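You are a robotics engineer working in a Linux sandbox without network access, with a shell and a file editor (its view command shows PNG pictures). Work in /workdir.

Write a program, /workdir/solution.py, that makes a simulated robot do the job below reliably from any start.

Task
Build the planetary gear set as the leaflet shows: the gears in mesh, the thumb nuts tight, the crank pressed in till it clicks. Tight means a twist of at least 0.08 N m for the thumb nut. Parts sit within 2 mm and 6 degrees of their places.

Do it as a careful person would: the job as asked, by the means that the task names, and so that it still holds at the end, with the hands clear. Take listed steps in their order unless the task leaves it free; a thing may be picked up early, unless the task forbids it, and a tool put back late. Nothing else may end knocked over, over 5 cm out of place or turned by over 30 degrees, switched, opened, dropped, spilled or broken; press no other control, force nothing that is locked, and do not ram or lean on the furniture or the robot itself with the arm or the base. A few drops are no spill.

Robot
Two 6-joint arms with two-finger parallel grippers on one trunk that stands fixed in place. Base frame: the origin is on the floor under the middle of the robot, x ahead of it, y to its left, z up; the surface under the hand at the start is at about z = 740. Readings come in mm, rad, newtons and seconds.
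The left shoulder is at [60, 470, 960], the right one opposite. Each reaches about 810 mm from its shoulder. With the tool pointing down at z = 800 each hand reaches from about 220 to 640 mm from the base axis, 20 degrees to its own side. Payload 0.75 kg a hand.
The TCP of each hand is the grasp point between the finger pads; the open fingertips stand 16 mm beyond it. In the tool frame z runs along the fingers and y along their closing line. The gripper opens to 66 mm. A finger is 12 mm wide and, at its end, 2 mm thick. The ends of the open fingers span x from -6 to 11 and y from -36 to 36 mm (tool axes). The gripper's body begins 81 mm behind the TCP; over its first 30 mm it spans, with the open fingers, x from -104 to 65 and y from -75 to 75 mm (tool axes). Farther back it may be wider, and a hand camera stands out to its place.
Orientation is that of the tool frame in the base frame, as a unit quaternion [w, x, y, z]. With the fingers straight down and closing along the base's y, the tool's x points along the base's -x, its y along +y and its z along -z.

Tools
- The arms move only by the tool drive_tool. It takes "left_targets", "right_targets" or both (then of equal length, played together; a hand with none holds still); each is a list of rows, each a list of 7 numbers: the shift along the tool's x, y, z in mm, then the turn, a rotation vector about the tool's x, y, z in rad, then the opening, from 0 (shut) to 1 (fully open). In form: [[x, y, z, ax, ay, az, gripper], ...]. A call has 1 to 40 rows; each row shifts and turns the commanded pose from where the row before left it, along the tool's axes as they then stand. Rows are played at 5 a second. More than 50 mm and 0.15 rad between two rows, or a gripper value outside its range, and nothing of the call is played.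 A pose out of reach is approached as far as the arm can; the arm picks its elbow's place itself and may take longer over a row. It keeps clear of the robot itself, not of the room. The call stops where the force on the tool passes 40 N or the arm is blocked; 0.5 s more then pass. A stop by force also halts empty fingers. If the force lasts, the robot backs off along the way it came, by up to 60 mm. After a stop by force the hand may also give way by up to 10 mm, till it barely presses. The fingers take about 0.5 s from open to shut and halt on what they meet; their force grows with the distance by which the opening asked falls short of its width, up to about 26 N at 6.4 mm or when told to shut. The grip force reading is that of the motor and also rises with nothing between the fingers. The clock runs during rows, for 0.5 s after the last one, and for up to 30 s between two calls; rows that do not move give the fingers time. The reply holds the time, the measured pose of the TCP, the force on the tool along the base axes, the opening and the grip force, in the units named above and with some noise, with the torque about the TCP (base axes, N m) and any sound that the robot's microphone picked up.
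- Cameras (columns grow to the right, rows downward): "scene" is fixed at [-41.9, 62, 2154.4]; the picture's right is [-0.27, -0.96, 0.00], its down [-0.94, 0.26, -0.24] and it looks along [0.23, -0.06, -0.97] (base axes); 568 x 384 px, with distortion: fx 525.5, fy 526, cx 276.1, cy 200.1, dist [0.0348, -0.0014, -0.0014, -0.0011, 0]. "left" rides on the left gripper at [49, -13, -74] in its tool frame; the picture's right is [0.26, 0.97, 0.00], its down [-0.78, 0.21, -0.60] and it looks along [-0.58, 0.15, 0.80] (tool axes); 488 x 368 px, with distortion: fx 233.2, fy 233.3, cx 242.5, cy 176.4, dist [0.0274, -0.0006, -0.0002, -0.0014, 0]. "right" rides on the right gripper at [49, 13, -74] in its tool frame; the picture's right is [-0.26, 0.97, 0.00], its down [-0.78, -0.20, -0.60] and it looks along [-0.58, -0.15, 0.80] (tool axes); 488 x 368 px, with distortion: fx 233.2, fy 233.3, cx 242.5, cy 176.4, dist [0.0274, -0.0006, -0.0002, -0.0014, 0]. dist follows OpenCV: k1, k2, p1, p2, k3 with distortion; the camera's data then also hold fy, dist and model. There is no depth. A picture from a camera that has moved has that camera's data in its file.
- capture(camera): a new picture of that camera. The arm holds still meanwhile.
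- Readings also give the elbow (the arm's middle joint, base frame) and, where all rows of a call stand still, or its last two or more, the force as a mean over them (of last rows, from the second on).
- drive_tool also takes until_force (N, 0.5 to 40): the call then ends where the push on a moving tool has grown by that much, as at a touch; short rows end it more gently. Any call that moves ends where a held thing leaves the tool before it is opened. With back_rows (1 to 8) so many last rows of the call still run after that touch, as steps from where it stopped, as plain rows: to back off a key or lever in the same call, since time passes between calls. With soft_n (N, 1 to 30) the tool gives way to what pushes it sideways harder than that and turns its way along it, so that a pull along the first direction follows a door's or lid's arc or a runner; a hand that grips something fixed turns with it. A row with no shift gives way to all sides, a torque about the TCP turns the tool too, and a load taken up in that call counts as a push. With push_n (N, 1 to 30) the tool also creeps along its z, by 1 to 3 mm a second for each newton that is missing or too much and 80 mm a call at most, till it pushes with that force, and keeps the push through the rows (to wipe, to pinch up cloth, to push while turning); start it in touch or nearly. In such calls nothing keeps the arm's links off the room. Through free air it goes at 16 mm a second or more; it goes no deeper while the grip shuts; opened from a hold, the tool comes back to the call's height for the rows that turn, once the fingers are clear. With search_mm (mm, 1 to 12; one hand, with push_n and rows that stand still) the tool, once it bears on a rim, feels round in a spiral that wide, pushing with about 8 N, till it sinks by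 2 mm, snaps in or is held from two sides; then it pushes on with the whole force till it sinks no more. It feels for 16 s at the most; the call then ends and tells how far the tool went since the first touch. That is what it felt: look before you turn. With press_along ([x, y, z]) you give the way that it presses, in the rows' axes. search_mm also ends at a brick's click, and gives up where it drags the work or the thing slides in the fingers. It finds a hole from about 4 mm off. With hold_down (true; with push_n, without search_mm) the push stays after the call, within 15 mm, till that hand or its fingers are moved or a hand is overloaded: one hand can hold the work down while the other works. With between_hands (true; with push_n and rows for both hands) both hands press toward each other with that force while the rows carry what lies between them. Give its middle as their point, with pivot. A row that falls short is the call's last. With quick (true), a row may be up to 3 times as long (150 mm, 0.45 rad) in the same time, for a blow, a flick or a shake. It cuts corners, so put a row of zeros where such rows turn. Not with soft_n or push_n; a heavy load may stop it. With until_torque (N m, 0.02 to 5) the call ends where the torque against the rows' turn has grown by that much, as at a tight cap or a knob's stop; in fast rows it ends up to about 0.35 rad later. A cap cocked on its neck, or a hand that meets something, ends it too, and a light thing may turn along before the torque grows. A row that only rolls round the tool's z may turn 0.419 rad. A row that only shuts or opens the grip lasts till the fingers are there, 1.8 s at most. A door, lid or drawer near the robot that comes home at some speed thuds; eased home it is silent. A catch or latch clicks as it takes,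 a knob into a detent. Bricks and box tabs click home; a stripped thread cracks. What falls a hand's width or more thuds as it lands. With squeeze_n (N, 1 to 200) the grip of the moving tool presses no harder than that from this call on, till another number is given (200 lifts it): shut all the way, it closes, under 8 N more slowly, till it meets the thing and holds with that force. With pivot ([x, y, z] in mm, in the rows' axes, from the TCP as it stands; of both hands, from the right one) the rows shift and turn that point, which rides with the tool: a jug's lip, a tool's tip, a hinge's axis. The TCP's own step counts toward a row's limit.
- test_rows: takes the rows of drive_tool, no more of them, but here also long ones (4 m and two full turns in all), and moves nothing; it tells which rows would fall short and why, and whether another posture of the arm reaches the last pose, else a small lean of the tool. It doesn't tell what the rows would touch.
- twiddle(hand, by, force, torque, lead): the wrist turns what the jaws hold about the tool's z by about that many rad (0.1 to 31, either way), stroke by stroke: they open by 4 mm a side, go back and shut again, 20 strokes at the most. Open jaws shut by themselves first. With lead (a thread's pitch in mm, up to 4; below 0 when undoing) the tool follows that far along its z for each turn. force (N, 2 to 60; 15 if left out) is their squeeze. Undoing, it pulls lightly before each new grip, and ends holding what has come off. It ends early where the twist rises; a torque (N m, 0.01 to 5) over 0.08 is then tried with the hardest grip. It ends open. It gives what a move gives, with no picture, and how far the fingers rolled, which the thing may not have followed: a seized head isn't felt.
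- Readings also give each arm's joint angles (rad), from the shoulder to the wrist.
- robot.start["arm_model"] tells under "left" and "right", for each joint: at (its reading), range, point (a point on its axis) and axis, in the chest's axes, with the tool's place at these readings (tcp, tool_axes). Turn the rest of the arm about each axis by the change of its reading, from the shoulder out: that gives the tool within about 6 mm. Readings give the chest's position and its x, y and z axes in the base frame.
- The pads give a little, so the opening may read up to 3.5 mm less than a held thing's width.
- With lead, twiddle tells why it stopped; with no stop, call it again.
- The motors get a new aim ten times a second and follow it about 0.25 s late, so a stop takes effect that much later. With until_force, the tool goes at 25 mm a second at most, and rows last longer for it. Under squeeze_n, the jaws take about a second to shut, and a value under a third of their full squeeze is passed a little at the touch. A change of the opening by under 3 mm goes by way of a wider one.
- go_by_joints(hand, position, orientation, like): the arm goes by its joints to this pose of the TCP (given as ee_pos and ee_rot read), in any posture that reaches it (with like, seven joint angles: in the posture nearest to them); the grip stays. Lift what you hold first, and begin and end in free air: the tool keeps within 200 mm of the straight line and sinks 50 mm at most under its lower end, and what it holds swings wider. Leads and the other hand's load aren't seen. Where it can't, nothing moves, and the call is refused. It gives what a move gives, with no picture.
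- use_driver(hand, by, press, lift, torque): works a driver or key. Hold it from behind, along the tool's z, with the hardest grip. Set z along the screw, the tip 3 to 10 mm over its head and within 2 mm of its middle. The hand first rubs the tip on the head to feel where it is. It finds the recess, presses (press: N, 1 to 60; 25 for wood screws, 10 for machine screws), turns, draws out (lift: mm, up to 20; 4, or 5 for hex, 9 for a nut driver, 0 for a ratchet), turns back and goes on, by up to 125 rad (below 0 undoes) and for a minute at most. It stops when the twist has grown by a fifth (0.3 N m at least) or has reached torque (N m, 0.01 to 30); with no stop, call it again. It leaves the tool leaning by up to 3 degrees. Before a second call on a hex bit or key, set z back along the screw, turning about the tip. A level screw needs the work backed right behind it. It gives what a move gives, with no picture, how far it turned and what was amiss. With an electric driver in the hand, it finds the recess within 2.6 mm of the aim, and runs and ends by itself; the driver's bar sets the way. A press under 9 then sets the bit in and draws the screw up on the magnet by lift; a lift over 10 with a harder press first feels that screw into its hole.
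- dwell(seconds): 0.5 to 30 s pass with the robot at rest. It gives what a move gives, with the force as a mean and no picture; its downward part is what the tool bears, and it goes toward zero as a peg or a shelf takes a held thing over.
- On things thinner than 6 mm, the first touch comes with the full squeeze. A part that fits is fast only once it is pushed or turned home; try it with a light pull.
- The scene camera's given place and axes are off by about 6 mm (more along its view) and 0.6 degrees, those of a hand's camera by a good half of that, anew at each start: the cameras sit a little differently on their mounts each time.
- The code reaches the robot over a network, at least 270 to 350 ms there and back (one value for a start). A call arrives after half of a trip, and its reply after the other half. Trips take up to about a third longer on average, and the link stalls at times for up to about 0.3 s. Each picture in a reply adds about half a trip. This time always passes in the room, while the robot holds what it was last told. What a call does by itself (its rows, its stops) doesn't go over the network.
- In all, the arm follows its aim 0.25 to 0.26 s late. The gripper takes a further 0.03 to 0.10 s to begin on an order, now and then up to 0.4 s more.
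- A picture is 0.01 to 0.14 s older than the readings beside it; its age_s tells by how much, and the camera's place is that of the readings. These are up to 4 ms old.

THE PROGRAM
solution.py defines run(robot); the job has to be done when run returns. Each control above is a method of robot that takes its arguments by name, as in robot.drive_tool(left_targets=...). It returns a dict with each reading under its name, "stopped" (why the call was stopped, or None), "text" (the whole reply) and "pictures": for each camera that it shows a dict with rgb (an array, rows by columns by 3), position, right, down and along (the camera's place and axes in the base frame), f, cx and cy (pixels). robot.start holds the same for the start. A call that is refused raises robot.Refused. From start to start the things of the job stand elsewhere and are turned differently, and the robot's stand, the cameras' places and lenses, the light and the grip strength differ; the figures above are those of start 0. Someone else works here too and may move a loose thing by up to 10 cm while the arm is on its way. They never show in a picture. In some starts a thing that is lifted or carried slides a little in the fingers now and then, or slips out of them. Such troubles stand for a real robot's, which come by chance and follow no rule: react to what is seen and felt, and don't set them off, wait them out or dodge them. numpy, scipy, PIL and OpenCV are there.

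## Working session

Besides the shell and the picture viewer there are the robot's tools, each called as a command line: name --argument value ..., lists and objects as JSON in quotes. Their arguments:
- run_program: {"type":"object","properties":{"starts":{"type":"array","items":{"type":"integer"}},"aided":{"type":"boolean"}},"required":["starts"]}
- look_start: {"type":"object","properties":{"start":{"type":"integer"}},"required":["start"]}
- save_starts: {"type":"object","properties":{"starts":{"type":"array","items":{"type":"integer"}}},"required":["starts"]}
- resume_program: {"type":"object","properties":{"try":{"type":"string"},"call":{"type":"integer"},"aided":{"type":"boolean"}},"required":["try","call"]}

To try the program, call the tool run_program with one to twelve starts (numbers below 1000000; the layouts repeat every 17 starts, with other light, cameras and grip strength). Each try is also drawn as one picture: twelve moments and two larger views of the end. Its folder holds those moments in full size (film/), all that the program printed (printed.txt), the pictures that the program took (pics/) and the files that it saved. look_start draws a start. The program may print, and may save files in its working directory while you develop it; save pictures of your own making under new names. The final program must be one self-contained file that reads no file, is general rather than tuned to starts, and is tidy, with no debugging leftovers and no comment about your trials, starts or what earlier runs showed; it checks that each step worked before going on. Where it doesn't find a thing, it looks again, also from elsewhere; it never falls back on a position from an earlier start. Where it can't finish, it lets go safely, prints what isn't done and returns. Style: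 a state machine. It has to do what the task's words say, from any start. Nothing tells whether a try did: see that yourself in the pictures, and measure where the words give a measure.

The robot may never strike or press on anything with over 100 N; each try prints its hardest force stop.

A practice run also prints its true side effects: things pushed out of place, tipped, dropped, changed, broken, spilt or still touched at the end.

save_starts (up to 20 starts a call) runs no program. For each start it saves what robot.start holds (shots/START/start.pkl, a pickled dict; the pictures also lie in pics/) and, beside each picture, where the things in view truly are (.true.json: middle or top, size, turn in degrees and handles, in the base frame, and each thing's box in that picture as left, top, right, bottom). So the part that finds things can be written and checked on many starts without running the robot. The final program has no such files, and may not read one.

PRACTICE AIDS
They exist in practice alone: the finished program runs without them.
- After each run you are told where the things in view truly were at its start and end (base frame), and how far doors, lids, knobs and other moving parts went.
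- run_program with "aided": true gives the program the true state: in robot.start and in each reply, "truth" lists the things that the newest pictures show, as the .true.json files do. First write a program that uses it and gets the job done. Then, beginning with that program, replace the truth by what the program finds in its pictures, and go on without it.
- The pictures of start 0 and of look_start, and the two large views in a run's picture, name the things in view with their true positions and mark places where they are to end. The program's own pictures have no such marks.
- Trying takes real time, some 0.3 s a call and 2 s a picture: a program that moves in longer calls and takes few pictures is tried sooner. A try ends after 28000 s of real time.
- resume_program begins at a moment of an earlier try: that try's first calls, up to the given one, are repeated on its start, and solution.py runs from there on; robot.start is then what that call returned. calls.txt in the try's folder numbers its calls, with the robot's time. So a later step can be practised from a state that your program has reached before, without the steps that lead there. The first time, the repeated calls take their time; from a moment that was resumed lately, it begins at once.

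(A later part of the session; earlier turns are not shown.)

```bash
cd /workdir && cat src/90_job.py
```

```text
# ---------------------------------------------------------------- the job

SURVEY = [(245, 290), (245, 155), (245, 20), (335, 65), (425, 65), (470, 200), (440, 335), (290, 335), (335, 425)]
ROUND_THE_BASE = [(230, 0, 0, 0), (180, 80, 0, 0), (180, 0, 20, 20), (170, 0, 35, 0), (180, 0, 20, -20), (180, -80, 0, 0)]
AWKWARD = 6.5  # cost of a plan from which a way in two legs is looked for
PATIENCE = 9  # times that a state may be entered for one step
LEAD = 1.25 / (2 * np.pi)  # mm per rad
STROKE = 2.75  # rad, either way
SNUG, FIRM, TIGHT = 175.0, 235.0, 330.0  # N mm at the hand's joint, of which friction takes up to 110


class Job:
    """The state machine. Each state returns the next one, or None at the end."""

    def __init__(self, robot):
        self.robot, self.bench = robot, Bench()
        self.hands = [Hand(robot, side, self.bench) for side in SHOULDER]
        self.hands[0].other, self.hands[1].other = self.hands[::-1]
        self.hand = self.hands[0]
        self.calibration = Calibration([hand.eye for hand in self.hands])
        self.todo = list(STEPS)
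        self.tries = Counter()
        self.views = []
        self.tabletop = self.base_goal = None
        self.part = self.plan = self.resting_places = self.target = self.slope = None
        self.felt_home, self.nut_height = False, 0.0

    def run(self):
        state = self.survey
        while state:
            state = self.enter(state)

    def enter(self, state):
        self.tries[state] += 1
        if self.tries[state] > PATIENCE:
            return self.give_up if self.todo else None
        try:
            return state()
        except (Interrupted, self.robot.Refused) as reason:
            print(f"Stopped in {state.__name__}: {str(reason)[:70]}")
            return self.carry if self.hand.load else self.approach if state == self.grasp else state

    @property
    def step(self):
        return self.todo[0]

    def go_on(self):
        return self.choose if self.base_goal is None else self.make_room

    # ---- getting to know the bench

    def look_over(self, round_number):
        """Pictures of the whole table, from other places in each round."""
        yaw, ahead = 0.9 * math.sin(2 * round_number), 50 * (round_number % 3)
        tools = [(hand, hand.arm.within_reach(Pose([x + ahead, hand.sign * y, 905], tool_axes(hand.sign * yaw))))
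                 for hand in self.hands for x, y in SURVEY]
        return [hand.look(tool) for hand, tool in tools if hand.clearance(tool, FULL_GAP) > 10]

    def survey(self):
        for hand in self.hands:
            hand.arm.synchronise()
        self.views = self.look_over(self.tries[self.survey] - 1)
        self.bench.base = find_base(self.views)
        return self.calibrate if self.bench.base else self.survey

    def calibrate(self):
        bench, calibration = self.bench, self.calibration
        stand, seen = calibration.new_stand(bench.base.pose), Counter()
        for hand, viewpoint in product(self.hands[::-1], ROUND_THE_BASE):
            self.views.append(hand.look(hand.viewpoint(bench.base.middle, *viewpoint)))
            seen[hand] += calibration.add_base(self.views[-1], stand)
            bench.put_base(calibration.stand(stand))
        if min(seen.values()) < 3:
            return self.survey
        views = renewed(self.views)
        bench.leaflet = find_leaflet(views)
        find_parts(views, bench, [ROLLER, PLANET, SPIDER, SUN])
        for part in bench.loose:
            calibration.add_landmark(part, [view for view in views if norm(view.camera.p - part.middle) < 400
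                                            and visible_share(view, part, bench.bodies(part)) > 0.85])
        calibration.solve()
        bench.put_base(calibration.stand(stand))
        return self.take_stock

    def take_stock(self):
        bench, views = self.bench, renewed(self.views)
        bench.loose = []
        bench.tray = find_tray(views, bench)
        find_parts(views, bench)
        self.tabletop = find_tabletop(views, bench)
        self.base_goal = bench.base.pose.p
        return self.search_table if any(map(bench.missing, KINDS)) else self.make_room

    def search_table(self):
        bench = self.bench
        views = self.look_over(self.tries[self.search_table])
        if bench.missing(BEARING):
            bench.tray = find_tray(views, bench) or bench.tray
        for unusual in False, True:
            find_parts(views, bench, unusual=unusual)
        return self.go_on()

    def look_around(self):
        """Looks for the present part, which is not where it was thought to be."""
        hand, views = self.hand, []
        for yaw in 0, 60, -60:
            views.append(hand.look(hand.viewpoint(self.bench.under(self.part.middle, None), 300, yaw)))
            for unusual in (False, True)[:len(views)]:
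                find_parts(views, self.bench, unusual=unusual)
            if not self.bench.missing(self.part.kind):
                return self.go_on()
        return self.search_base if norm(self.part.middle - self.bench.base.middle) < 2 * BASE.radius else self.search_table

    def search_base(self):
        hand, bench, kind = self.hand, self.bench, self.part.kind
        tools = [hand.viewpoint(bench.base.middle, 230, yaw) for yaw in (-70, 0, 70)]
        views = [hand.look(tool) for tool in tools if hand.clearance(tool, FULL_GAP) > 10]
        if any(map(self.see_base, views)):
            find_on_base(views, bench, kind)
        return self.search_table if bench.missing(kind) else self.go_on()

    # ---- bringing the base within reach of both arms

    def lane(self, goal, points):
        """How far points lie from what the base sweeps on its way to a goal."""
        way, points = (goal - self.bench.base.pose.p)[:2], (points - self.bench.base.pose.p)[..., :2]
        return norm(points - np.clip(points @ way / (way @ way + 1e-9), 0, 1)[..., None] * way) - BASE.radius

    def in_the_way(self, goal):
        return [part for part in self.bench.loose if self.lane(goal, part.pose(part.shape.skin[::5])).min() < 10]

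    def reaches(self, spot):
        return sorted(norm((spot - hand.arm.shoulder.p)[:2]) for hand in self.hands)

    def awkwardness(self, spot):
        near, far = self.reaches(spot)
        return max(0, near - 545) + max(0, far - 615) / 15 + max(0, far - 640) / 5

    def make_room(self):
        bench, here = self.bench, self.bench.base.pose.p
        near, far = self.reaches(here)
        spots = []
        if near > 552 and self.tries[self.slide_base] < 3 or far > 640 and not self.tries[self.slide_base]:
            fixed = np.vstack([body.pose(body.shape.skin) for body in (TRUNK, bench.tray, bench.leaflet) if body])
            margin = min(15, self.lane(here, fixed).min() - 1)
            spots = [spot + TABLE * UP for spot in GRID[::2, ::2][self.tabletop[::2, ::2] > BASE.radius + 10]
                     if self.awkwardness(spot) < 25 and norm(spot[:2] - here[:2]) < 280 and self.lane(spot, fixed).min() > margin]
        self.base_goal = min(spots, key=lambda s: self.awkwardness(s) + norm(s - here) / 60 + len(self.in_the_way(s)), default=None)
        if self.base_goal is None:
            self.tries.clear()
            return self.choose
        for self.part in self.in_the_way(self.base_goal):
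            return self.plan_clearing
        return self.slide_base

    def slide_base(self):
        bench = self.bench
        way = unit(self.base_goal - bench.base.pose.p)
        post = max(bench.base.pose(np.vstack([STUDS + 55 * UP, PINS + 26 * UP])),
                   key=lambda p: unit((p - bench.base.pose.p)[:2]) @ way[:2])
        end = post + self.base_goal - bench.base.pose.p
        tools = [Pose(post, tool_axes(yaw, lean * DEG)) @ Pose(-PAD) for yaw in TURNS for lean in range(0, 50, 10)]
        options = [(hand.arm.strain(tool) + hand.arm.strain(tool.moved(end - post)) + lean_of(tool), hand, tool)
                   for hand in self.hands for tool in tools]
        for cost, hand, tool in sorted(options, key=lambda option: option[0]):
            if cost < np.inf and bench.clearance(tool, 24) > 3:
                self.drag(hand, tool, end - post)
                break
        stand = self.calibration.new_stand(bench.base.pose)
        for hand, viewpoint in product([hand, hand.other], [(200, 0, 10, 0), (170, 0, 25, 0)]):
            self.calibration.add_base(hand.look(hand.viewpoint(bench.base.middle, *viewpoint)), stand)
            bench.put_base(self.calibration.stand(stand))
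        return self.make_room

    def drag(self, hand, tool, shift):
        """Takes the base by one of its posts and slides it over the table."""
        arm, way = hand.arm, unit(shift)
        hand.travel(tool.moved(30 * UP), 24)
        arm.move(tool, 50)
        try:
            arm.grip(0)
            bend = arm.bend(3.5 * way)
            for _ in range(40):
                left = (tool(PAD) + shift - arm.pose(PAD)) @ way
                if left < 3 or arm.gap < 3:
                    break
                wanted = arm.inverse(tool.moved(shift - max(0, left - 14) * way))
                arm.play([(q + bend, np.sign(wanted - arm.q), 0) for q in np.linspace(arm.q, wanted, 3)[1:]])
                bend += 0.5 * (wanted - arm.q)
        finally:
            self.bench.put_base(self.bench.base.pose.moved((arm.pose(PAD) - tool(PAD)) * [1, 1, 0]))
            arm.grip(24)

    # ---- planning what to take where

    def seats(self, height):
        """The poses that the present step's part may have over its place."""
        step, base = self.step, self.bench.base.pose
        yaws = np.arange(0, 360, 5) * DEG if step.kind is RING else TURNS
        if step.kind is SPIDER:
            yaws = TURNS[::8]
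        elif step.kind in (PLANET, SUN):
            ring = next(heading(base.R.T @ part.pose.R[:, 0]) for part in self.bench.fitted if part.kind is RING)
            site = heading(step.site)
            meshing = site + (48 * (ring - site) + np.pi) / 18 if step.kind is PLANET else -4 * ring
            yaws = meshing + np.arange(0, 6.28, step.kind.period)
        return spun(base @ Pose(step.site + height * UP), yaws)

    def free_spots(self, near):
        """Bare places on the table for the present part, the nearest first."""
        size = self.part.shape.size
        spots = GRID[self.tabletop > size + 15] + TABLE * UP
        if self.base_goal is not None:
            spots = spots[self.lane(self.base_goal, spots) > size + 25]
        things = np.vstack([body.pose(body.shape.skin) for body in self.bench.bodies(self.part)])
        room = cKDTree(things[:, :2]).query(spots[:, :2])[0] - size
        for body in self.bench.bodies(self.part):
            room[body.distance(spots + 2 * UP) < 0] = 0
        cost = norm((spots - near)[:, :2]) + 3 * np.maximum(45 - room, 0) + 1e6 * (room < 15)
        while cost.min(initial=1e6) < 1e6:
            spot = spots[cost.argmin()]
            cost[norm(spots - spot) < 45] = 1e6
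            yield spot

    def planner(self, part):
        return Planner(self.hands, self.bench, part)

    def adopt(self, plan, resting_places=None):
        self.plan, self.hand, self.part.pose, self.resting_places = plan, plan.hand, plan.source, resting_places
        return self.approach

    def choose(self):
        if not self.todo:
            return self.finish
        bench, kind, seats = self.bench, self.step.kind, self.seats(self.step.depth)
        parts = [part for part in bench.loose if part.kind is kind]
        parts = [part for part in parts if norm((part.middle - bench.base.middle)[:2]) < BASE.radius] or parts
        pegs = [Part(kind, bench.tray.pose @ Pose(peg)) for peg in TRAY_PEGS if bench.tray and kind is BEARING]
        for self.part in filter(None, map(bench.lying_on, parts + pegs)):
            return self.plan_clearing
        if not parts or bench.missing(kind) and self.tries[self.examine]:
            return self.search_table if self.tries[self.search_table] < 3 else self.give_up
        plans = [(self.planner(part).transfer(part.pose, seats, upright=kind is NUT), part) for part in parts]
        self.plan, self.part = min(plans, key=lambda option: option[0].cost if option[0] else np.inf)
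        if self.plan and (self.plan.cost < AWKWARD or self.tries[self.plan_relay]):
            return self.adopt(self.plan)
        return self.plan_relay

    def plan_clearing(self):
        """Finds another place on the table for a part that is in the way."""
        part = self.part
        planner = self.planner(part)
        for rest, spot in product([part.kind.rest_like(part.pose), *part.kind.rests[:2]], self.free_spots(part.middle)):
            places = part.kind.places(spot, rest)
            plan = planner.transfer(part.pose, places)
            if plan:
                return self.adopt(plan, places)
        return self.clear_neighbour

    def stopover(self, spots, rests, goals, limit):
        """A plan within a limit of cost, and its places on the table, from which the part can go on to one of the goals."""
        part, kind, planner = self.part, self.part.kind, self.planner(self.part)
        groups = (kind.places(spot, rest) for spot in spots for rest in rests)
        for places in islice((places for places in groups if planner.transfer(part.pose, places, limit)), 8):
            if goals and places[0].R[2, 2] > 0.99 and kind.period < 1:
                places *= bool(planner.transfer(places[0], goals, limit, kind is NUT))
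            elif goals:
                onward = {place: planner.transfer(place, goals, limit, kind is NUT) for place in places}
                places = sorted(filter(onward.get, places), key=lambda place: onward[place].cost)[:6]
            plan = places and planner.transfer(part.pose, places, limit)
            if plan:
                return plan, places

    def plan_relay(self):
        """Finds a way to the seat by a place on the table, if that is easier than the direct one."""
        kind, seats, direct = self.step.kind, self.seats(self.step.depth), self.plan
        hand = min(self.hands, key=lambda h: norm(h.arm.shoulder.p - seats[0].p))
        limits = AWKWARD, direct.cost - 1 if direct else np.inf
        parts = [(part, pose) for part in self.bench.loose if part.kind is kind for pose in kind.equivalents(part.pose)]
        for limit, (self.part, self.part.pose) in product(limits, parts):
            spots = list(self.free_spots(np.array([320, 90 * hand.sign, 0])))[:None if limit == np.inf else 24]
            own = kind.rest_like(self.part.pose)
            inverted = own[2, 2] < -0.5
            rests = [rest for rest in kind.rests[:2] if rest is own or inverted or kind is not SUN]
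            ways = [(rests, seats)]
            if inverted and self.tries[self.plan_relay] < 3:
                ways.append(([own], [place for spot in spots[:3] for place in kind.places(spot, kind.rests[1])]))
            if limit == np.inf:
                ways.append((rests + [own], None))
< truncated lines 292-375 >
...d(rise * UP)(part.shape.skin)) < 8), 12)
        hand.travel(hand.arm.within_reach(self.target.moved((rise + 5) * UP) @ hand.hold.inv()))
        return self.carry if hand.arm.gap < 3 else self.set_down if self.resting_places else self.sight

    def see_load(self, view):
        """Finds how the part sits in the fingers."""
        hand, kind = self.hand, self.part.kind
        expected, pinch = view.tool @ hand.hold, hand.hold.inv()(PAD)
        prior = firmness((1, 0.25, 3), (2, 5, 4), np.c_[unit(np.cross(view.tool.R[:, 1], UP)), view.tool.R[:, 1], UP])
        fits = [Fit(view, Body(kind.shape, expected.moved(slip * UP)), prior, (), (4, 3, 2, 1.5), expected, pinch)
                for slip in (0, -2, -4, 2)]
        if max(fit.quality for fit in fits) < 0.5:
            tipped = [expected.turned(rot(a * DEG * view.tool.R[:, 1]), view.tool(PAD)).moved(slip * UP)
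                      for a in (-30, -20, -10, 10, 20, 30) for slip in (0, -3)]
            fits += [Fit(view, Body(kind.shape, pose), prior, (), (6, 4, 3, 2, 1.5), pivot=pinch) for pose in tipped]
        best = max(fits, key=lambda fit: fit.quality - 0.005 * norm(fit.pose.p - expected.p))
        if best.quality > 0.45:
            hand.hold = view.tool.inv() @ best.pose
        tilt = np.cross(UP, hand.hold.R[:, 2])
        if kind is NUT and norm(tilt) < 6 * DEG:
            hand.hold.R = rot(tilt) @ hand.hold.R

    def see_base(self, view, load=()):
        """Finds the base and the ring gear's turn on it; tells whether that worked."""
        bench, shape = self.bench, Assembly(self.bench)

        def match(pose):
            return Fit(view, Body(shape, pose), firmness((3, 3, 0.5), (0.15, 0.15, 3)), [*bench.loose, *load], (6, 4, 3, 2, 1.5),
                       anchor=Pose([*pose.p[:2], TABLE], rot_z(heading(pose.R[:, 0]))))

        best = match(bench.base.pose)
        if best.quality < 0.55:
            guesses = search(view, shape, spun(bench.base.pose, np.arange(-24, 25, 4) * DEG), 110, load)
            best = max([best, *map(match, guesses)], key=lambda fit: fit.support)
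        if best.quality < 0.42:
            return False
        bench.put_base(best.pose)
        for ring in bench.fitted:
            if ring.kind is RING and self.step.kind in (RING, ROLLER, PLANET, SUN):
                fits = [Fit(view, Body(ring.shape, pose), firmness((1, 1, 0.5), (0.2, 0.2, 3)), [*bench.bodies(ring), *load], (3, 2, 1.5))
                        for pose in spun(ring.pose, np.arange(-2, 2) * RING.period / 4)]
                ring.pose = max(fits, key=lambda fit: fit.support).pose
        return True

    def look_for_base(self):
        hand = self.hand
        for yaw in 0, 70, -70:
            view = hand.look(hand.viewpoint(self.bench.base.middle, 290, yaw), 0 if hand.load else FULL_GAP)
            if self.see_base(view, [Body(hand.load.shape, view.tool @ hand.hold)] if hand.load else ()):
                return self.carry if hand.load else self.inspect
        return self.give_up

    def set_down(self):
        hand, arm = self.hand, self.hand.arm
        planned = self.target @ hand.hold.inv()
        self.see_load(hand.look())
        tool = self.target @ hand.hold.inv() if self.best_target([self.target]) else planned
        lowest = tool(np.vstack([hand.hold(self.part.shape.skin), fingers(arm.gap)]))[:, 2].min()
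        tool = tool.moved((TABLE - lowest) * UP)
        arm.move(tool.moved(3 * UP), 50)
        arm.move(arm.pose.moved((tool.p[2] - 1 - arm.pose.p[2]) * UP), 15, learn=False)
        self.part.pose = self.target.moved((arm.pose.p - tool.p) * [1, 1, 0])
        arm.grip(self.plan.width + 5)
        hand.load = None
        self.bench.loose.append(self.part)
        return self.go_on()

    # ---- putting a part in

    def tool_at(self, height):
        return self.target.moved((self.bench.base.pose(self.step.site)[2] + height - self.target.p[2]) * UP) @ self.hand.hold.inv()

    def height(self):
        return self.bench.base.pose.inv()(self.hand.arm.pose(self.hand.hold.p))[2]

    def sight(self):
        """Looks at the held part and its place in one picture."""
        hand = self.hand
        view = hand.look()
        self.see_load(view)
        held = view.tool @ hand.hold
        if not self.see_base(view, [Body(self.part.shape, held)]) and not self.tries[self.look_for_base]:
            return self.look_for_base
        self.target = min(self.seats(self.step.depth), key=lambda seat: norm(difference(seat, held)[3:]))
        if self.step.kind is NUT:
            self.target = self.target @ Pose(R=rot_z(STROKE + hand.arm.inverse(self.target @ hand.hold.inv())[5]))
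        elif self.step.kind not in (PLANET, SUN, SPIDER):
            self.target = self.target @ Pose(R=rot_z(heading(self.target.R.T @ held.R[:, 0])))
        if not self.best_target([self.target]):
            return self.carry if self.tries[self.sight] % 3 else self.set_aside
        return self.insert

    def lower(self, offset):
        """Lowers the part in short steps, rocking it where it catches, till it is down or stuck."""
        arm, step, point = self.hand.arm, self.step, self.hand.hold.p
        twist = 0.25 * step.kind.period if step.kind in (PLANET, SUN) else 1.2 * DEG
        catches, smooth = 0, step.kind in (BEARING, SLEEVE)
        while self.height() > step.depth + 1.0 and catches < 2:
            before = self.height()
            guided = smooth and before < step.entry - 4
            height = step.depth - 1 if guided else max(before - 5, step.depth - 1.5)
            miss = (self.tool_at(height)(point) + offset - arm.pose(point)) * [1, 1, 0]
            arm.move(arm.pose.moved((height - before) * UP + miss * (norm(miss) > 0.9)), 35 if guided else 15, learn=False)
            if self.height() > max(height + 2.2, step.depth + 1.5):
                arm.rock(self.tool_at(self.height()).moved(offset), point, 1.1 + 0.8 * catches, twist * (1 + catches))
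                smooth = False
            catches = catches + 1 if self.height() > before - 1.5 else 0

    def insert(self):
        step, hand, arm = self.step, self.hand, self.hand.arm
        offsets = [np.zeros(3), *polar(1.2, np.array([0, 2, 4, 3, 5, 1]) * 60 * DEG)]
        round_number = (self.tries[self.insert] - 1) % 3
        for offset in offsets[:1 + 3 * round_number]:
            over, mouth = (self.tool_at(z).moved(offset) for z in (max(self.height() - 3, step.entry + 5), step.entry + 2))
            arm.follow(arm.line(arm.pose, over, 40) + arm.line(over, mouth, 60), gentle=True)
            arm.settle(mouth, hand.hold.p)
            self.lower(offset)
            self.felt_home = self.height() < step.depth + 2
            if self.felt_home or self.height() < step.entry - 3:
                return self.start_nut if step.kind is NUT else self.release
        return self.carry if round_number < 2 else self.set_aside

    def hand_over(self):
        """From here on the part counts as belonging to the assembly."""
        self.hand.load, self.part.pose = None, self.target.moved((self.step.seat - self.step.depth) * UP)
        self.bench.fitted.append(self.part)

    def release(self):
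        self.hand.arm.grip(self.plan.width + 4)
        self.hand_over()
        return self.press if self.step.kind is CRANK else self.inspect

    def nudge(self):
        """Pushes the ring gear toward its low side, so that the high side drops off the rail."""
        ring, options = self.part, []
        for aside, yaw, lean in product(range(-20, 21, 10), TURNS, (0, 15, 30)):
            way = polar(1, heading(self.slope) + aside * DEG)
            tool = Pose(ring.pose(9 * UP) - 75 * way, tool_axes(yaw, lean * DEG)) @ Pose(-FINGERTIP)
            tool = tool.moved((ring.distance(tool(fingers(0))).min() - 7) * way)
            if all(self.bench.clearance(tool.moved(push * way), 0, ring) > 2.5 for push in (0, 5, 10)):
                options += [(hand.arm.strain(tool) + abs(aside) / 5 + lean / 15, hand, tool, way) for hand in self.hands]
        cost, hand, tool, way = min(options, key=lambda option: option[0], default=[np.inf] * 4)
        if cost == np.inf:
            return self.start_over(ring.pose)
        self.hand = hand
        hand.travel(tool.moved(25 * UP), 0)
        hand.arm.move(tool, 50)
        hand.arm.settle(tool, FINGERTIP, 1)
        hand.arm.move(tool.moved(10 * way), 8, learn=False)
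        hand.arm.move(tool, 30, learn=False)
        hand.travel(hand.viewpoint(ring.middle, 150, 0, 10), FULL_GAP)
        return self.inspect

    def start_nut(self):
        self.hand_over()
        self.nut_height = self.step.depth
        return self.screw

    def screw(self):
        """Runs the nut down stroke by stroke till it is tight. Bearing down keeps the base from turning along."""
        arm, tight = self.hand.arm, False
        for _ in range(12):
            if arm.opening > 0:
                arm.roll(-STROKE)
                if not arm.aim_known:
                    arm.synchronise()
                if not self.see_base(self.hand.look()):
                    break
                arm.settle(self.tool_on_nut(), PAD * UP, 0.9)
            arm.grip(0, weight=1.6)
            if not self.holds():
                break
            tight = self.stroke()
            if tight or not self.holds():
                break
            arm.grip(self.plan.width + 8)
        arm.grip(self.plan.width + 8)
        self.felt_home = tight
        return self.inspect

    def tool_on_nut(self):
        middle = self.bench.base.pose(self.step.site + (max(self.nut_height, self.step.seat) + 7.5) * UP)
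        tool = Pose(middle, DOWN) @ Pose(-PAD * UP)
        return tool @ Pose(R=rot_z(-STROKE - self.hand.arm.inverse(tool)[5]))

    def stroke(self):
        """Turns the nut as far as the hand goes, in small steps when it is nearly down; tells whether it is tight."""
        arm = self.hand.arm
        start = arm.q[5]
        free = min(STROKE, start + (self.nut_height - self.step.seat - 0.25) / LEAD)
        try:
            if free > start:
                with suppress(Interrupted):
                    arm.roll(free, until_torque=0.15)
            twists = [0.0, arm.efforts[5]]
            while self.holds() and arm.q[5] < STROKE + (0.25 if twists[-1] > SNUG else -0.2):
                arm.roll(arm.q[5] + (0.06 if twists[-1] > SNUG else 0.22))
                twists.append(arm.efforts[5])
                if twists[-2] > SNUG and twists[-1] > TIGHT or min(twists[-8:]) > FIRM:
                    return True
            return False
        finally:
            self.nut_height -= LEAD * (arm.q[5] - start)

    def return_to_nut(self):
        tool = self.tool_on_nut()
        self.hand.travel(tool.moved(25 * UP), self.plan.width + 12)
        self.hand.arm.move(tool, 50)
        return self.screw

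    def press(self):
        """Presses on the crank's hub with the shut fingers till it clicks."""
        top = self.part.pose(42 * UP)
        self.hand = hand = min(self.hands, key=lambda h: norm(h.arm.shoulder.p - top))
        arm = hand.arm
        tool = Pose(top, tool_axes(heading(top - arm.shoulder.p))) @ Pose(-FINGERTIP)
        hand.travel(tool.moved(40 * UP), 0)
        arm.move(tool.moved(13 * UP))
        arm.settle(tool.moved(13 * UP), FINGERTIP, 0.8)
        arm.move(tool, 20, learn=False)
        for force in range(4, 32, 4):
            arm.play([(arm.q + arm.bend(-force * UP), STILL, 0)])
            self.felt_home = arm.clicked or hand.other.arm.clicked
            if self.felt_home and force > 15:
                break
        arm.grip(0)
        return self.inspect

    # ---- checking

    def match_on_site(self, view, rise, spread):
        """The likeness of the present part about `rise` above its seat, and its pose there."""
        part, kind = self.part, self.part.kind
        turns = np.arange(-2, 3) * 8 * DEG if kind is CRANK else [0]
        others = self.bench.bodies(part)
        fits = [Fit(view, Body(kind.guide, pose), firmness((0.8, 0.8, spread), (1, 1, 5)), others, (4, 3, 2, 1.5))
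                for pose in spun(part.pose.moved(rise * UP), turns)]
        best = max(fits, key=lambda fit: fit.quality)
        return likeness(view, kind, best, others), best.pose

    def inspect(self):
        hand = self.hand
        above = hand.arm.pose.moved(max(30, TABLE + 110 - hand.arm.pose.p[2]) * UP)
        view = hand.look(hand.arm.within_reach(above), hand.arm.opening)
        if not self.see_base(view) and not self.tries[self.look_for_base]:
            return self.look_for_base
        score, pose = self.match_on_site(view, 0, 0.7)
        if score < 0.55 or not self.felt_home or self.step.kind is NUT and self.nut_height > self.step.seat + 1:
            return self.examine
        return self.accept(pose)

    def accept(self, pose):
        self.slope = pose.R[:2, 2]
        rides_on_rail = self.step.kind is RING and norm(self.slope) > 0.8 * DEG
        return self.nudge if rides_on_rail and self.tries[self.nudge] < 4 else self.tick_off

    def examine(self):
        """Looks from the side how high the part sits, and sees to it if it is not home."""
        step, part, bench = self.step, self.part, self.bench
        score, pose = 0, None
        for rank, hand in product((0, 2), (self.hand, self.hand.other)):
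            for tool in hand.vantages(part)[rank:rank + 1] if score < 0.55 else ():
                view = hand.look(tool)
                self.see_base(view)
                matches = [self.match_on_site(view, rise, 2) for rise in np.arange(0, step.entry - step.seat + 3, 3)]
                score, pose = max([(score, pose), *matches], key=lambda match: match[0])
        if score < 0.4:
            bench.fitted.remove(part)
            return self.look_around
        rise = pose.p[2] - part.pose.p[2]
        if rise < 2 + (step.kind is RING) and (self.felt_home or step.kind not in (NUT, CRANK)):
            return self.accept(pose)
        if step.kind is NUT:
            self.nut_height = step.seat + rise
            return self.return_to_nut
        if step.kind is CRANK and rise < 8:
            return self.press
        return self.start_over(pose)

    def start_over(self, pose):
        """Counts the present part as loose again, where it is seen."""
        self.bench.fitted.remove(self.part)
        self.bench.loose.append(Part(self.part.kind, pose))
        return self.choose

    def tick_off(self):
        self.todo.pop(0)
        self.tries.clear()
        return self.choose

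    def give_up(self):
        for name, count in Counter(step.kind.name for step in self.todo).items():
            print(f"Not fitted: {count} x {name}")
        if self.todo:
            self.todo, self.base_goal = [], None
            self.tries.clear()
        return self.set_aside if self.hand.load else self.finish

    def finish(self):
        for hand in sorted(self.hands, key=lambda h: h.parked):
            hand.park()


def run(robot):
    Job(robot).run()
```

```bash
cd /workdir && sed -n 288,380p src/90_job.py
```

```text
            if inverted and self.tries[self.plan_relay] < 3:
                ways.append(([own], [place for spot in spots[:3] for place in kind.places(spot, kind.rests[1])]))
            if limit == np.inf:
                ways.append((rests + [own], None))
            for way in filter(None, (self.stopover(spots, rests, goals, limit) for rests, goals in ways)):
                return self.adopt(*way)
        return self.choose if direct else self.clear_neighbour

    def clear_neighbour(self):
        """Makes room round a part that the fingers cannot get at, or looks at it anew."""
        bench, skin = self.bench, self.part.pose(self.part.shape.skin)
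        for self.part in [part for part in bench.loose if part is not self.part and part.distance(skin).min() < 25]:
            return self.plan_clearing
        bench.loose.remove(self.part)
        return self.look_around

    def set_aside(self):
        """Finds a place on the table for the part in the hand."""
        hand, kind = self.hand, self.part.kind
        spots = list(self.free_spots(hand.arm.pose.p))
        for rest, spot in product([*kind.rests[:2], hand.arm.pose.R @ hand.hold.R], spots):
            self.resting_places = kind.places(spot, rest)
            if self.best_target(self.resting_places):
                return self.carry
        return self.give_up

    def best_target(self, targets):
        """The one of some poses to which the part, as it is held, is best taken; None if there is none."""
        hand = self.hand
        tools = [target @ hand.hold.inv() for target in targets]
        _, k = self.planner(self.part).best(hand, tools, self.plan.width, -1.2, REACH + 6)
        return None if k is None else targets[k]

    # ---- fetching a part

    def approach(self):
        part, plan, hand, bench = self.part, self.plan, self.hand, self.bench
        turns = np.arange(-2, 2) * part.kind.period / 4 if 0 < part.kind.period < 1 else [0]
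        for _ in range(3):
            tool = part.pose @ plan.grasp
            view = hand.look(hand.arm.within_reach(tool.moved(25 * UP - 18 * tool.R[:, 2])), plan.opening)
            score, seen = locate(view, bench, part.kind, spun(part.pose, turns), 10, part)
            if score < 0.8:
                foot = np.r_[part.middle[:2], part.pose(part.shape.skin)[:, 2].min()]
                other = locate(view, bench, part.kind, list(part.kind.poses(foot, unusual=True)), 10, part)
                score, seen = other if other[0] > max(score + 0.1, 0.6) else (score, seen)
            if score < 0.5:
                bench.loose.remove(part)
                bench.phantoms += [part] * (self.tries[self.look_around] > 0 and not part.kind.coloured)
                return self.look_around
            shift, tilt = norm(seen.middle - part.middle), norm(seen.pose.R[:, 2] - part.pose.R[:, 2])
            part.pose = seen.pose
            if tilt > 15 * DEG:
                return self.go_on()
            if shift < 5:
                break
        return self.grasp

    def holds(self):
        return -3.3 < self.hand.arm.gap - self.plan.width < 1.8

    def grasp(self):
        part, hand, arm = self.part, self.hand, self.hand.arm
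        tool = part.pose @ self.plan.grasp
        tool = tool.moved(max(0, TABLE + 1.3 - tool(fingers(arm.gap))[:, 2].min()) * UP)
        arm.follow(arm.line(arm.pose, tool.moved(25 * UP), 60) + arm.line(tool.moved(25 * UP), tool, 60), gentle=True)
        arm.settle(tool, PAD, 0.55)
        if norm(arm.pose(PAD) - tool(PAD)) > 3.5:
            return self.approach
        hand.hold = arm.pose.inv() @ part.pose
        hand.hold.p[1] -= hand.hold(self.plan.grasp(PAD))[1]
        arm.grip(0)
        self.bench.loose.remove(part)
        if not self.holds():
            arm.grip(self.plan.opening)
            return self.look_around
        hand.load, arm.clicked = part, False
        return self.carry

    def carry(self):
        hand, part = self.hand, self.part
        if hand.arm.gap < 3:
            hand.load, part.pose = None, hand.arm.pose @ hand.hold
            return self.look_around
        self.target = self.best_target(self.resting_places or self.seats(self.step.depth))
        if not self.target:
            return self.set_aside
        rise = next((rise for rise in range(100, 10, -3) if self.bench.room(self.target.moved(rise * UP)(part.shape.skin)) < 8), 12)
        hand.travel(hand.arm.within_reach(self.target.moved((rise + 5) * UP) @ hand.hold.inv()))
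        return self.carry if hand.arm.gap < 3 else self.set_down if self.resting_places else self.sight

    def see_load(self, view):
        """Finds how the part sits in the fingers."""
```

```bash
cd /workdir && cat src/50_parts.py src/75_search.py
```

```text
# ---------------------------------------------------------------- the gear set

STUDS = polar(30, np.arange(3) * 120 * DEG)
PINS = polar(65.5, (60 + np.arange(3) * 120) * DEG)
CENTRE = np.zeros((1, 3))
STUD_TOP, PIN_TOP, PLATE_TOP = 70.7, 39.5, 16.0

BASE = Shape(
    Slab(0.3, PLATE_TOP, circle(81.85), tone=DARK),
    *[Slab(PLATE_TOP, STUD_TOP, circle(3.6, s), tone=None) for s in STUDS],
    *[Slab(58.5, 69.6, circle(4, s), tone=BRIGHT) for s in STUDS],
    *[Slab(PLATE_TOP, 38.5, circle(4, p), tone=None) for p in PINS],
    marks=[rim(circle(11.2), PLATE_TOP, DARK), *[rim(circle(6, s), 17.9, BRIGHT) for s in STUDS],
           *[rim(circle(3.87, p), 38.5, BRIGHT) for p in PINS]],
    creases=0)

TRAY_TOP, PEG_TOP = 6.0, 13.0
TRAY_PEGS = np.array([[-48.5, y, PEG_TOP] for y in (-67.5, -22.5, 22.5, 67.5)])
TRAY = Shape(
    Slab(0, TRAY_TOP, np.array([[-71.5, -89], [71.5, -89], [71.5, 89], [-71.5, 89]]), tone=DARK),
    *[Slab(TRAY_TOP, PEG_TOP, circle(3, peg), tone=None) for peg in TRAY_PEGS],
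    *[Slab(TRAY_TOP, 11, circle(2, (0.5, y)), tone=None) for y in TRAY_PEGS[1:, 1]],
    Slab(TRAY_TOP, 18, circle(11, (0.5, -67.5)), tone=None),
    Slab(TRAY_TOP, 29, circle(11, (53, 40.5)), tone=None),
    Slab(TRAY_TOP, 52, circle(4, (53, -1.5)), tone=None),
    marks=[rim(circle(4.3, (0.5, -67.5)), 18, DARK), rim(circle(5.2, (53, 40.5)), 29, DARK)],
    creases=0)


def hue_test(hue, width, saturation=0.33):
    return lambda h, s, v: (np.abs(wrap(h - hue, 360)) < width) & (s > saturation) & (s * v > 0.05)


Grip = namedtuple("Grip", "point width cost axes", defaults=[0, np.eye(3)])
UPRIGHT, INVERTED, ON_SIDE = (0, 0, -1), (0, 0, 1), (0, 1, 0)


class Kind:
    """A sort of part. Its frame has z up, as assembled, and the origin under its axis.

    colour: test on hue, saturation and value, taken relative to the table
    period: the turn about z, in degrees, after which it looks the same (0: round)
    rests:  the directions in which gravity points when it lies still; the first `usual` ones are tried first
    grips:  each a point that the fingertips pinch, the width there, a cost and axes whose x is the closing line
    teeth:  whether its second slab has teeth, whose edges the `guide` shape leaves out
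    """

    def __init__(self, name, shape, colour, period, rests, grips, coloured=True, usual=1, teeth=False):
        self.name, self.shape, self.colour, self.coloured = name, shape, colour, coloured
        self.guide = Shape(shape.slabs[0], shape.slabs[1].plain(), *shape.slabs[2:], marks=[shape.marks]) if teeth else shape
        self.period, self.grips, self.usual = period * DEG, [Grip(*grip) for grip in grips], usual
        self.rests = [Rotation.align_vectors([-UP], [unit(down)])[0].as_matrix() for down in rests]
        self.reversible = UPRIGHT in rests and INVERTED not in rests
        tilts = (12, 32) if self.reversible else (12, 32, 148) if UPRIGHT in rests else range(40, 141, 25)
        self.propped = [rot_x(a * DEG) @ rot_z(b * DEG) for a in tilts for b in np.arange(0, max(period, 1), 30)]

    def lying(self, spot, R):
        """Its pose when it lies turned by R with its middle over a spot."""
        middle = R @ self.shape.middle
        return Pose(spot - [middle[0], middle[1], (self.shape.skin @ R[2]).min()], R)

    def places(self, spot, R):
        return [self.lying(spot, rot_z(yaw) @ R) for yaw in TURNS]

    def equivalents(self, pose):
        """A pose and, for a part that lies on its side and is alike at both ends, the reverse of it."""
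        return [pose] + [pose @ Pose(self.shape.height * UP, DOWN)] * (self.reversible and abs(float(pose.R[2, 2])) < 0.5)

    def rest_like(self, pose):
        return max(self.rests, key=lambda R: R[2] @ pose.R[2])

    def poses(self, spot, unusual=False):
        """The ways in which it may lie at a spot."""
        for R in self.rests + self.propped if unusual else self.rests[:self.usual]:
            period = self.period if abs(R[2, 2]) > 0.99 else 2 * np.pi
            for yaw in np.linspace(0, period, max(4, round(period / (15 * DEG))) if period else 1, endpoint=False):
                yield self.lying(spot, rot_z(yaw) @ R)


BEARING = Kind(
    "ball bearing",
    Shape(Slab(0, 6.5, circle(11), circle(4), tone=None), creases=0,
          marks=[rim(circle(11), 6.6, COLOURED), rim(circle(8.96), 7, DARK), rim(circle(6), 6.6, BRIGHT)]),
    lambda h, s, v: s < 0.4, 0, [UPRIGHT, ON_SIDE], [((0, 0, 4), 22), ((0, 0, 5.6), 22, 1.2)], coloured=False)
RING = Kind(
    "ring gear",
    Shape(Slab(0, 13.8, circle(56.3), circle(50.8)), Slab(1.2, 12, circle(53), toothed(48, (50.8, 2), (47, 0.75)))),
    hue_test(224, 20), 7.5, [UPRIGHT], [((51.4, 0, 6), 9.3)], teeth=True)
ROLLER = Kind(
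    "guide roller",
    Shape(Slab(0, 11.9, circle(9), circle(4.3)), Slab(11.9, 20.9, circle(13.55), circle(4.3))),
    hue_test(123, 35), 0, [UPRIGHT, ON_SIDE, INVERTED, (0, 1, -0.38)], [((0, 0, 16.3), 27)])
PLANET = Kind(
    "planet gear",
    Shape(Slab(0, 1.55, circle(15), circle(11), tone=None),
          Slab(1.55, 11.6, toothed(18, (15.55, 1.02), (17.6, 1.4), (19.62, 0.48)), circle(11)),
          Slab(7.75, 23.1, circle(14), circle(7.14))),
    hue_test(50, 14), 20, [UPRIGHT, ON_SIDE, INVERTED, (0, 1, 0.48)], [((0, 0, 17.5), 28), ((0, 0, 19), 28, 1.2)], teeth=True)
SUN = Kind(
    "sun gear",
    Shape(Slab(0, 6, circle(3.9)), Slab(7.85, 17.5, toothed(12, (9.4, 1.07), (11.6, 1.33), (13.54, 0.41))),
          Slab(6, 35, circle(9)), Slab(35, 46.8, circle(9), circle(5.13))),
    hue_test(1, 13), 30, [UPRIGHT, (0, 1, 0.15), INVERTED], [((0, 0, 38), 18), ((0, 0, 42), 18, 1.2)], teeth=True)
SLEEVE = Kind(
    "spacer sleeve", Shape(Slab(0, 25.6, circle(6.5), circle(4.17)), marks=[rim(circle(4.17), 25.4, DARK)]),
    lambda h, s, v: (s < 0.25) & (v > 0.55), 0, [UPRIGHT, ON_SIDE], [((0, 0, 21.5), 13)], coloured=False)
SPIDER = Kind(
    "spider plate",
    Shape(Slab(0, 8.9, circle(18), circle(9.5)),
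          *[Slab(0, 8.9, hull(circle(9, (30, 0)), [(12, 9), (12, -9)]) @ rot_z(-heading(s))[:2, :2], circle(4.4, s))
            for s in STUDS]),
    hue_test(25, 11), 120, [UPRIGHT], [((10.5, 0, 6), 57)])
NUT = Kind(
    "thumb nut",
    Shape(Slab(0, 2.2, circle(8), tone=None), Slab(2.2, 14, toothed(12, (11.27, 2.6), (11.94, 1)), tone=DARK),
          marks=[rim(circle(5.78), 14, BRIGHT), rim(circle(8), 0, BRIGHT)], creases=0),
    lambda h, s, v: (v < 0.75) & (s < 0.33) | hue_test(38, 15)(h, s, v), 30, [UPRIGHT, ON_SIDE, INVERTED], [((0, 0, 7), 23.8)],
    coloured=False, teeth=True)
CRANK = Kind(
    "crank",
    Shape(Slab(0, 1.4, circle(3.3)), Slab(1.4, 12, circle(4.7)), Slab(12, 32, circle(7.8)),
          Slab(32, 42, hull(circle(10.9), circle(8, (42, 0)))),
          Slab(42, 60, circle(7, (42, 0))), Slab(60, 61.9, circle(5, (42, 0)))),
    hue_test(274, 25, 0.22), 360, [(0.09, 1, 0), (0.09, -1, 0), (-0.38, 0, 0.92), (0.56, 0, -0.83)],
    [((21, 0, 37), 10, 0.5, rot_y(np.pi / 2)),
     *[(point, width, cost + bool(a), rot_z(a * DEG)) for point, width, cost in [((42, 0, 53), 14, 0), ((0, 0, 22), 15.6, 1.2)]
       for a in (0, -25, 25, 90)]], usual=4)

KINDS = [RING, PLANET, ROLLER, SUN, SPIDER, CRANK, NUT, BEARING, SLEEVE]

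# The leaflet's steps, with the heights at which a part first meets its place, is let go and is home.
Step = namedtuple("Step", "kind site entry depth seat")
STEPS = [Step(kind, site, *heights) for kind, sites, *heights in [
    (BEARING, STUDS, STUD_TOP, 18, 18),
    (BEARING, CENTRE, PLATE_TOP, 15.4, 11),
    (RING, CENTRE, 20, 17.7, 16.2),
    (ROLLER, PINS, PIN_TOP, 19.3, 19.3),
    (PLANET, STUDS, 30.5, 17.8, 17.8),
    (SUN, CENTRE, 25, 11.8, 11.8),
    (SLEEVE, STUDS, STUD_TOP, 25.5, 25),
    (SPIDER, CENTRE, STUD_TOP, 50.7, 50.7),
    (NUT, STUDS, STUD_TOP, 67, 59.7),
    (CRANK, CENTRE, 58.8, 49.3, 47.8)] for site in sites]


# ---------------------------------------------------------------- finding things

CELL = 4.0
GRID = np.stack(np.meshgrid(np.arange(180, 800, CELL), np.arange(-600, 600, CELL), [0.0], indexing="ij"), -1)[:, :, 0]


def top_view(views, z):
    """Saturation and value on a level plane, as most of the views show them; 0 where none does."""
    points = GRID + z * UP
    colours = np.array([view.sample(view.project(points), view.colours)[..., 1:] for view in views])
    unseen = np.array([~view.sees(points.reshape(-1, 3), [TRUNK]).reshape(GRID.shape[:2]) for view in views])
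    return np.moveaxis(np.ma.median(np.ma.array(colours, mask=np.stack([unseen] * 2, -1)), 0).filled(0), -1, 0)


def best_patch(mask, outline):
    """Where on the grid a mask is most like an outline with nothing round it, and how much."""
    half = int(norm(outline).max() * 1.3 / CELL)
    inner, outer = (cv2.fillPoly(np.zeros((2 * half + 1,) * 2, np.float32),
                                 [np.round(outline[:, ::-1] * size / CELL + half).astype(np.int32)], 1) for size in (1, 1.25))
    score = cv2.filter2D(mask.astype(np.float32), -1, inner / inner.sum() - (outer - inner) / (outer - inner).sum())
    return score.max(), GRID.reshape(-1, 3)[score.argmax()]


def find_base(views):
    _, value = top_view(views, TABLE + PLATE_TOP)
    score, spot = best_patch((value > 0) & (value < 0.55), BASE.slabs[0].loops[0])
    return Body(BASE, Pose(spot + TABLE * UP)) if score > 0.45 else None


def find_tray(views, bench):
    _, value = top_view(views, TABLE + TRAY_TOP)
    shade = np.clip((0.95 - value) / 0.15, 0, 1) * (value > 0.3) * (bench.base.distance(GRID + (TABLE + 9) * UP) > 5)
    outline = TRAY.slabs[0].loops[0]
    patches = [(*best_patch(shade, outline @ rot_z(-yaw)[:2, :2]), yaw) for yaw in np.arange(0, 180, 5) * DEG]
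    _, spot, yaw = max(patches, key=lambda patch: patch[0])
    poses = [Pose(spot + TABLE * UP, rot_z(yaw + flip)) for flip in np.arange(4) * np.pi / 2]
    stocked = Shape(*TRAY.slabs, marks=[TRAY.marks] + [BEARING.shape.marks + np.r_[peg, np.zeros(8)] for peg in TRAY_PEGS], creases=0)
    views = sorted(views, key=lambda view: -view.sees(poses[0](TRAY.skin)).mean() / norm(view.camera.p - poses[0].p) ** 0.3)
    fits = [Fit(view, Body(stocked, pose), firmness((5, 5, 0.3), (0.2, 0.2, 4)), [bench.base], (12, 8, 5, 3, 2, 1.5))
            for view in views[:3] for pose in search(view, stocked, poses, 30, keep=2)]
    fits = [fit for fit in fits if fit.quality > 0.5]
    return Body(TRAY, max(fits, key=lambda fit: fit.support).pose) if fits else None


def find_tabletop(views, bench):
    """For each grid cell, how far it lies inside the part of the table that is seen to be free to use."""
    saturation, value = top_view(views, TABLE)
    surface = ((value > 0.62) & (saturation < 0.3)).astype(np.uint8)
    things = np.vstack([body.pose(body.shape.skin) for body in bench.bodies(TRUNK) if body is not bench.leaflet])
    cv2.fillPoly(surface, [np.round((hull(things[:, :2]) - GRID[0, 0, :2]) / CELL).astype(np.int32)[:, ::-1]], 1)
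    surface = cv2.morphologyEx(surface, cv2.MORPH_CLOSE, np.ones((5, 5)))
    surface[(GRID[..., :2] < things[:, :2].min(0) - 20).any(-1) | (GRID[..., :2] > things[:, :2].max(0) + 20).any(-1)] = 0
    if bench.leaflet:
        surface[bench.leaflet.pose.inv()(GRID + TABLE * UP)[..., 2] < 0] = 0
    return CELL * cv2.distanceTransform(np.pad(surface, 1), cv2.DIST_L2, 5)[1:-1, 1:-1]


def printed_points(views):
    """Points that are recognised in two of the views."""
    sift, matcher = cv2.SIFT_create(500), cv2.BFMatcher(crossCheck=True)
    features = []
    for view in views:
        keys, looks = sift.detectAndCompute(cv2.cvtColor(view.picture["rgb"], cv2.COLOR_RGB2GRAY), None)
        if len(keys) > 10:
            rays = unit(view.ray([key.pt for key in keys]))
            free = view.sees(view.camera.p + 200 * rays)
            features += [(view.camera.p, rays[free], looks[free])] * bool(free.any())
    points = [np.zeros((0, 3))]
    for (a, rays_a, looks_a), (b, rays_b, looks_b) in combinations(features, 2):
        if 80 < norm(a - b) < 300:
            pairs = np.array([(m.queryIdx, m.trainIdx) for m in matcher.match(looks_a, looks_b)])
            u, v = rays_a[pairs[:, 0]], rays_b[pairs[:, 1]]
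            normal = np.cross(u, v)
            depth = (np.cross(b - a, v) * normal).sum(1) / (normal ** 2).sum(1)
            met = (np.abs(unit(normal) @ (b - a)) < 2.5) & (norm(normal) > 0.15) & (depth > 120) & (depth < 800)
            points.append((a + u * depth[:, None])[met])
    return np.vstack(points)


def find_leaflet(views):
    """The leaflet as a board through the printed points that lie above the table."""
    points = printed_points(views)
    points = points[points[:, 2] > TABLE + 25]
    if len(points) < 20:
        return None
    a, b, c = points[np.random.default_rng(0).integers(len(points), size=(3, 1500))]
    normals = unit(np.cross(b - a, c - a))
    flat = np.abs(points @ normals.T - (a * normals).sum(1)) < 3
    flat &= (np.abs(normals[:, 2]) < 0.8) & (norm(normals) > 0.5)
    points = points[flat[:, flat.sum(0).argmax()]]
    if len(points) < 20:
        return None
    normal = np.linalg.svd(points - points.mean(0), full_matrices=False)[2][2]
    normal *= np.sign(normal[2])
    along = unit(np.cross(UP, normal))
    slope = np.cross(normal, along)
    foot = points.mean(0) - slope * (points[:, 2].mean() - TABLE) / slope[2]
    left, right = np.sort((points - foot) @ along)[[1, -2]] + [-30, 30]
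    board = Slab(-25, 2, np.array([[left, -5], [right, -5], [right, 330], [left, 330]]), tone=None)
    return Body(Shape(board), Pose(foot, np.c_[along, slope, normal]))


def blobs(view, mask):
    """Middle pixel, area and wholeness of each patch of a mask."""
    count, _, stats, middles = cv2.connectedComponentsWithStats(mask.astype(np.uint8))
    for (x, y, width, height, area), middle in zip(stats[1:], middles[1:]):
        yield middle, area, 0 < x < mask.shape[1] - width and 0 < y < mask.shape[0] - height


def hints(view, bench):
    """Places in a view that may show a loose part: (promise, view, pixel, kinds that it could be)."""
    hue, saturation, value = np.moveaxis(view.colours, -1, 0)
    around = cv2.morphologyEx(value, cv2.MORPH_CLOSE, np.ones((45, 45)))
    masks = [(kind.colour(hue, saturation, value), [kind], 90) for kind in KINDS if kind.coloured]
    masks.append((value < 0.55 * around, [kind for kind in KINDS if not kind.coloured], 12))
    masks.append((value < 0.8 * cv2.morphologyEx(value, cv2.MORPH_CLOSE, np.ones((15, 15))), [SLEEVE], 12))
    for mask, kinds, least in masks:
        for pixel, area, whole in blobs(view, mask):
            spot = view.on_level(pixel, TABLE + 12)
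            distance = norm(spot - view.camera.p)
            size = area * (distance / view.focal[0]) ** 2 / norm(view.ray(pixel)) ** 3
            if least < size < 6 * max(kind.shape.size for kind in kinds) ** 2 and distance < 520 and spot[0] > 170:
                yield -distance - 200 * (not whole) - 2000 * (SLEEVE in kinds) - 1000 * (kinds == [SLEEVE]), view, pixel, kinds
    for top in bench.tray.pose(TRAY_PEGS + 7 * UP) if bench.tray else ():
        if view.sees(top[None])[0]:
            yield -norm(top - view.camera.p) - 1000, view, view.project(top), [BEARING]


def likeness(view, kind, fit, others):
    """How well a fitted part matches the picture in edges and colour, from 0 to 1."""
    rows, pixels, across = view.outline(Body(kind.shape, fit.pose), others)
    if fit.support < 15 or len(rows) < 10:
        return 0.0
    inside = view.colours[tuple(np.round(pixels - across).astype(int).T[::-1])]
    offsets, sureness = view.find_edges(pixels, across, rows[:, 9], 1.5)
    _, patch, crowding = np.unique(pixels // 3 @ [1, 1000], return_inverse=True, return_counts=True)
    by_length = np.average(sureness * (np.abs(offsets) < 1), weights=rows[:, 10] / crowding[patch])
    return min(fit.quality, by_length + 0.05) * min(1.0, kind.colour(*inside.T).mean() / 0.6)


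def resting(pose, shift=3.0):
    """What is known of a part that lies on something, before it is looked at."""
    if abs(pose.R[2, 2]) > 0.99:
        return firmness((shift, shift, 0.25), (0.2, 0.2, 8))
    return firmness((shift, shift, 2.5), (8, 8, 10))


def locate(view, bench, kind, poses, span, without=None):
    """The best match for a part near the poses, and its likeness."""
    others = bench.bodies(without)
    fits = [Fit(view, Body(kind.shape, pose), resting(pose), others, (3, 2, 1.5) if abs(pose.R[2, 2]) > 0.99 else (8, 5, 5, 3, 2, 1.5))
            for pose in search(view, kind.shape, poses, span, others, keep=4 + len(poses) // 200)]
    most = max([fit.support for fit in fits] + [1])
    return max([(likeness(view, kind, fit, others) * (fit.support / most) ** 0.3, Part(kind, fit.pose)) for fit in fits],
               key=lambda match: match[0], default=(0.0, None))


def confirmation(views, bench, part):
    """The mean likeness of a part in the three views that show its place best."""
    others = bench.bodies(part)
    near = sorted((view for view in views if view.sees(part.middle[None])[0]), key=lambda v: norm(v.camera.p - part.middle))
    scores = []
    for view in near:
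        if len(scores) < 3 and visible_share(view, part, others) > (0.5 if part.kind.coloured else 0.7):
            scores.append(locate(view, bench, part.kind, [part.pose], 2, part)[0])
    return (sum(scores) + 0.1) / (len(scores) + 0.3)


def footing(view, bench, pixel, kind, unusual):
    """The point on which a part stands if it shows at a pixel."""
    height = 20 if kind is BEARING and not unusual else min(kind.shape.height, 25) * (0.6 if kind.coloured else 0.9)
    return bench.under(view.on_level(pixel, TABLE + height), kind)


def identify(views, bench, view, spot, kind, unusual):
    """A part of the kind that lies near a spot and how sure that is, or (0, None)."""
    score, part = locate(view, bench, kind, list(kind.poses(spot, unusual)), 0.7 * kind.shape.size + 3)
    if score < 0.42:
        return 0.0, None
    depths = [0] if abs(part.pose.R[2, 2]) > 0.99 else [0, -6, 6, 12]
    along_sight = [Part(kind, part.pose.moved(depth * unit(view.camera.p - part.middle))) for depth in depths]
    scores = [confirmation(views, bench, part) - 0.004 * abs(depth) for part, depth in zip(along_sight, depths)]
    part = along_sight[np.argmax(scores)]
    if bench.room(part.pose(part.shape.skin)) < -3 or visible_share(view, part, bench.bodies()) < 0.5:
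        return 0.0, None
    known = bench.loose + [other for other in bench.fitted + bench.phantoms if other.kind is kind]
    if any(other.kind is not RING and norm((other.middle - part.middle)[:2]) < 12 for other in known):
        return 0.0, None
    return max(scores), part


def find_parts(views, bench, sought=KINDS, unusual=False):
    """Adds the parts that are missing, as far as the views show them."""
    wanted = {kind: bench.missing(kind) * (kind in sought) for kind in KINDS}
    found = []
    for _, view, pixel, kinds in sorted((h for view in views for h in hints(view, bench)), key=lambda hint: -hint[0]):
        open_kinds = [kind for kind in kinds if sum(score > 0.6 and part.kind is kind for score, part in found) < wanted[kind]]
        if not open_kinds:
            continue
        sight = np.array([view.on_level(pixel, TABLE + z) for z in range(18 if kinds == [BEARING] else 9, 70, 3)])
        explained = any(body.distance(sight).min() < 2.5 for body in bench.bodies()) or any(
            part.kind in kinds and norm(sight - part.middle).min() < part.shape.size for part in bench.loose)
        if explained or not view.sees(sight[:1], [TRUNK, *filter(None, [bench.leaflet])])[0]:
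            continue
        matches = [identify(views, bench, view, footing(view, bench, pixel, kind, unusual), kind, unusual) for kind in open_kinds]
        if not unusual and kinds[0].coloured and 0 < matches[0][0] < 0.7:
            matches.append(identify(views, bench, view, footing(view, bench, pixel, kinds[0], True), kinds[0], True))
        score, part = max(matches, key=lambda match: match[0], default=(0.0, None))
        if score > 0.45:
            found.append((score, part))
            bench.loose.append(part)
    for _, part in sorted(found, key=lambda match: match[0]):
        if bench.missing(part.kind) < 0:
            bench.loose.remove(part)


def find_on_base(views, bench, kind):
    """Adds a part of the kind if the views show one that lies loose on the base or on what is fitted to it."""
    base = bench.base
    spots = [base.pose(step.site + step.seat * UP) for step in STEPS[len(bench.fitted):] if step.kind is kind]
    for spot in GRID[::4, ::4][norm((GRID[::4, ::4] - base.pose.p)[..., :2]) < BASE.radius - 1]:
        column = spot + np.arange(TABLE + 75, TABLE, -1)[:, None] * UP
        spots.append(column[np.any([body.distance(column) < 0.5 for body in [base, *bench.fitted]], 0).argmax()])
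    matches = []
    for view, spot in product(views, spots):
        points = kind.shape.skin + spot
        points = points[view.sees(points)]
        if len(points) and kind.colour(*view.sample(view.project(points), view.colours).T).mean() > 0.3:
            matches.append(identify(views, bench, view, spot, kind, True))
    score, part = max(matches, key=lambda match: match[0], default=(0.0, None))
    if score > (0.45 if kind.coloured else 0.75):
        bench.loose.append(part)
```

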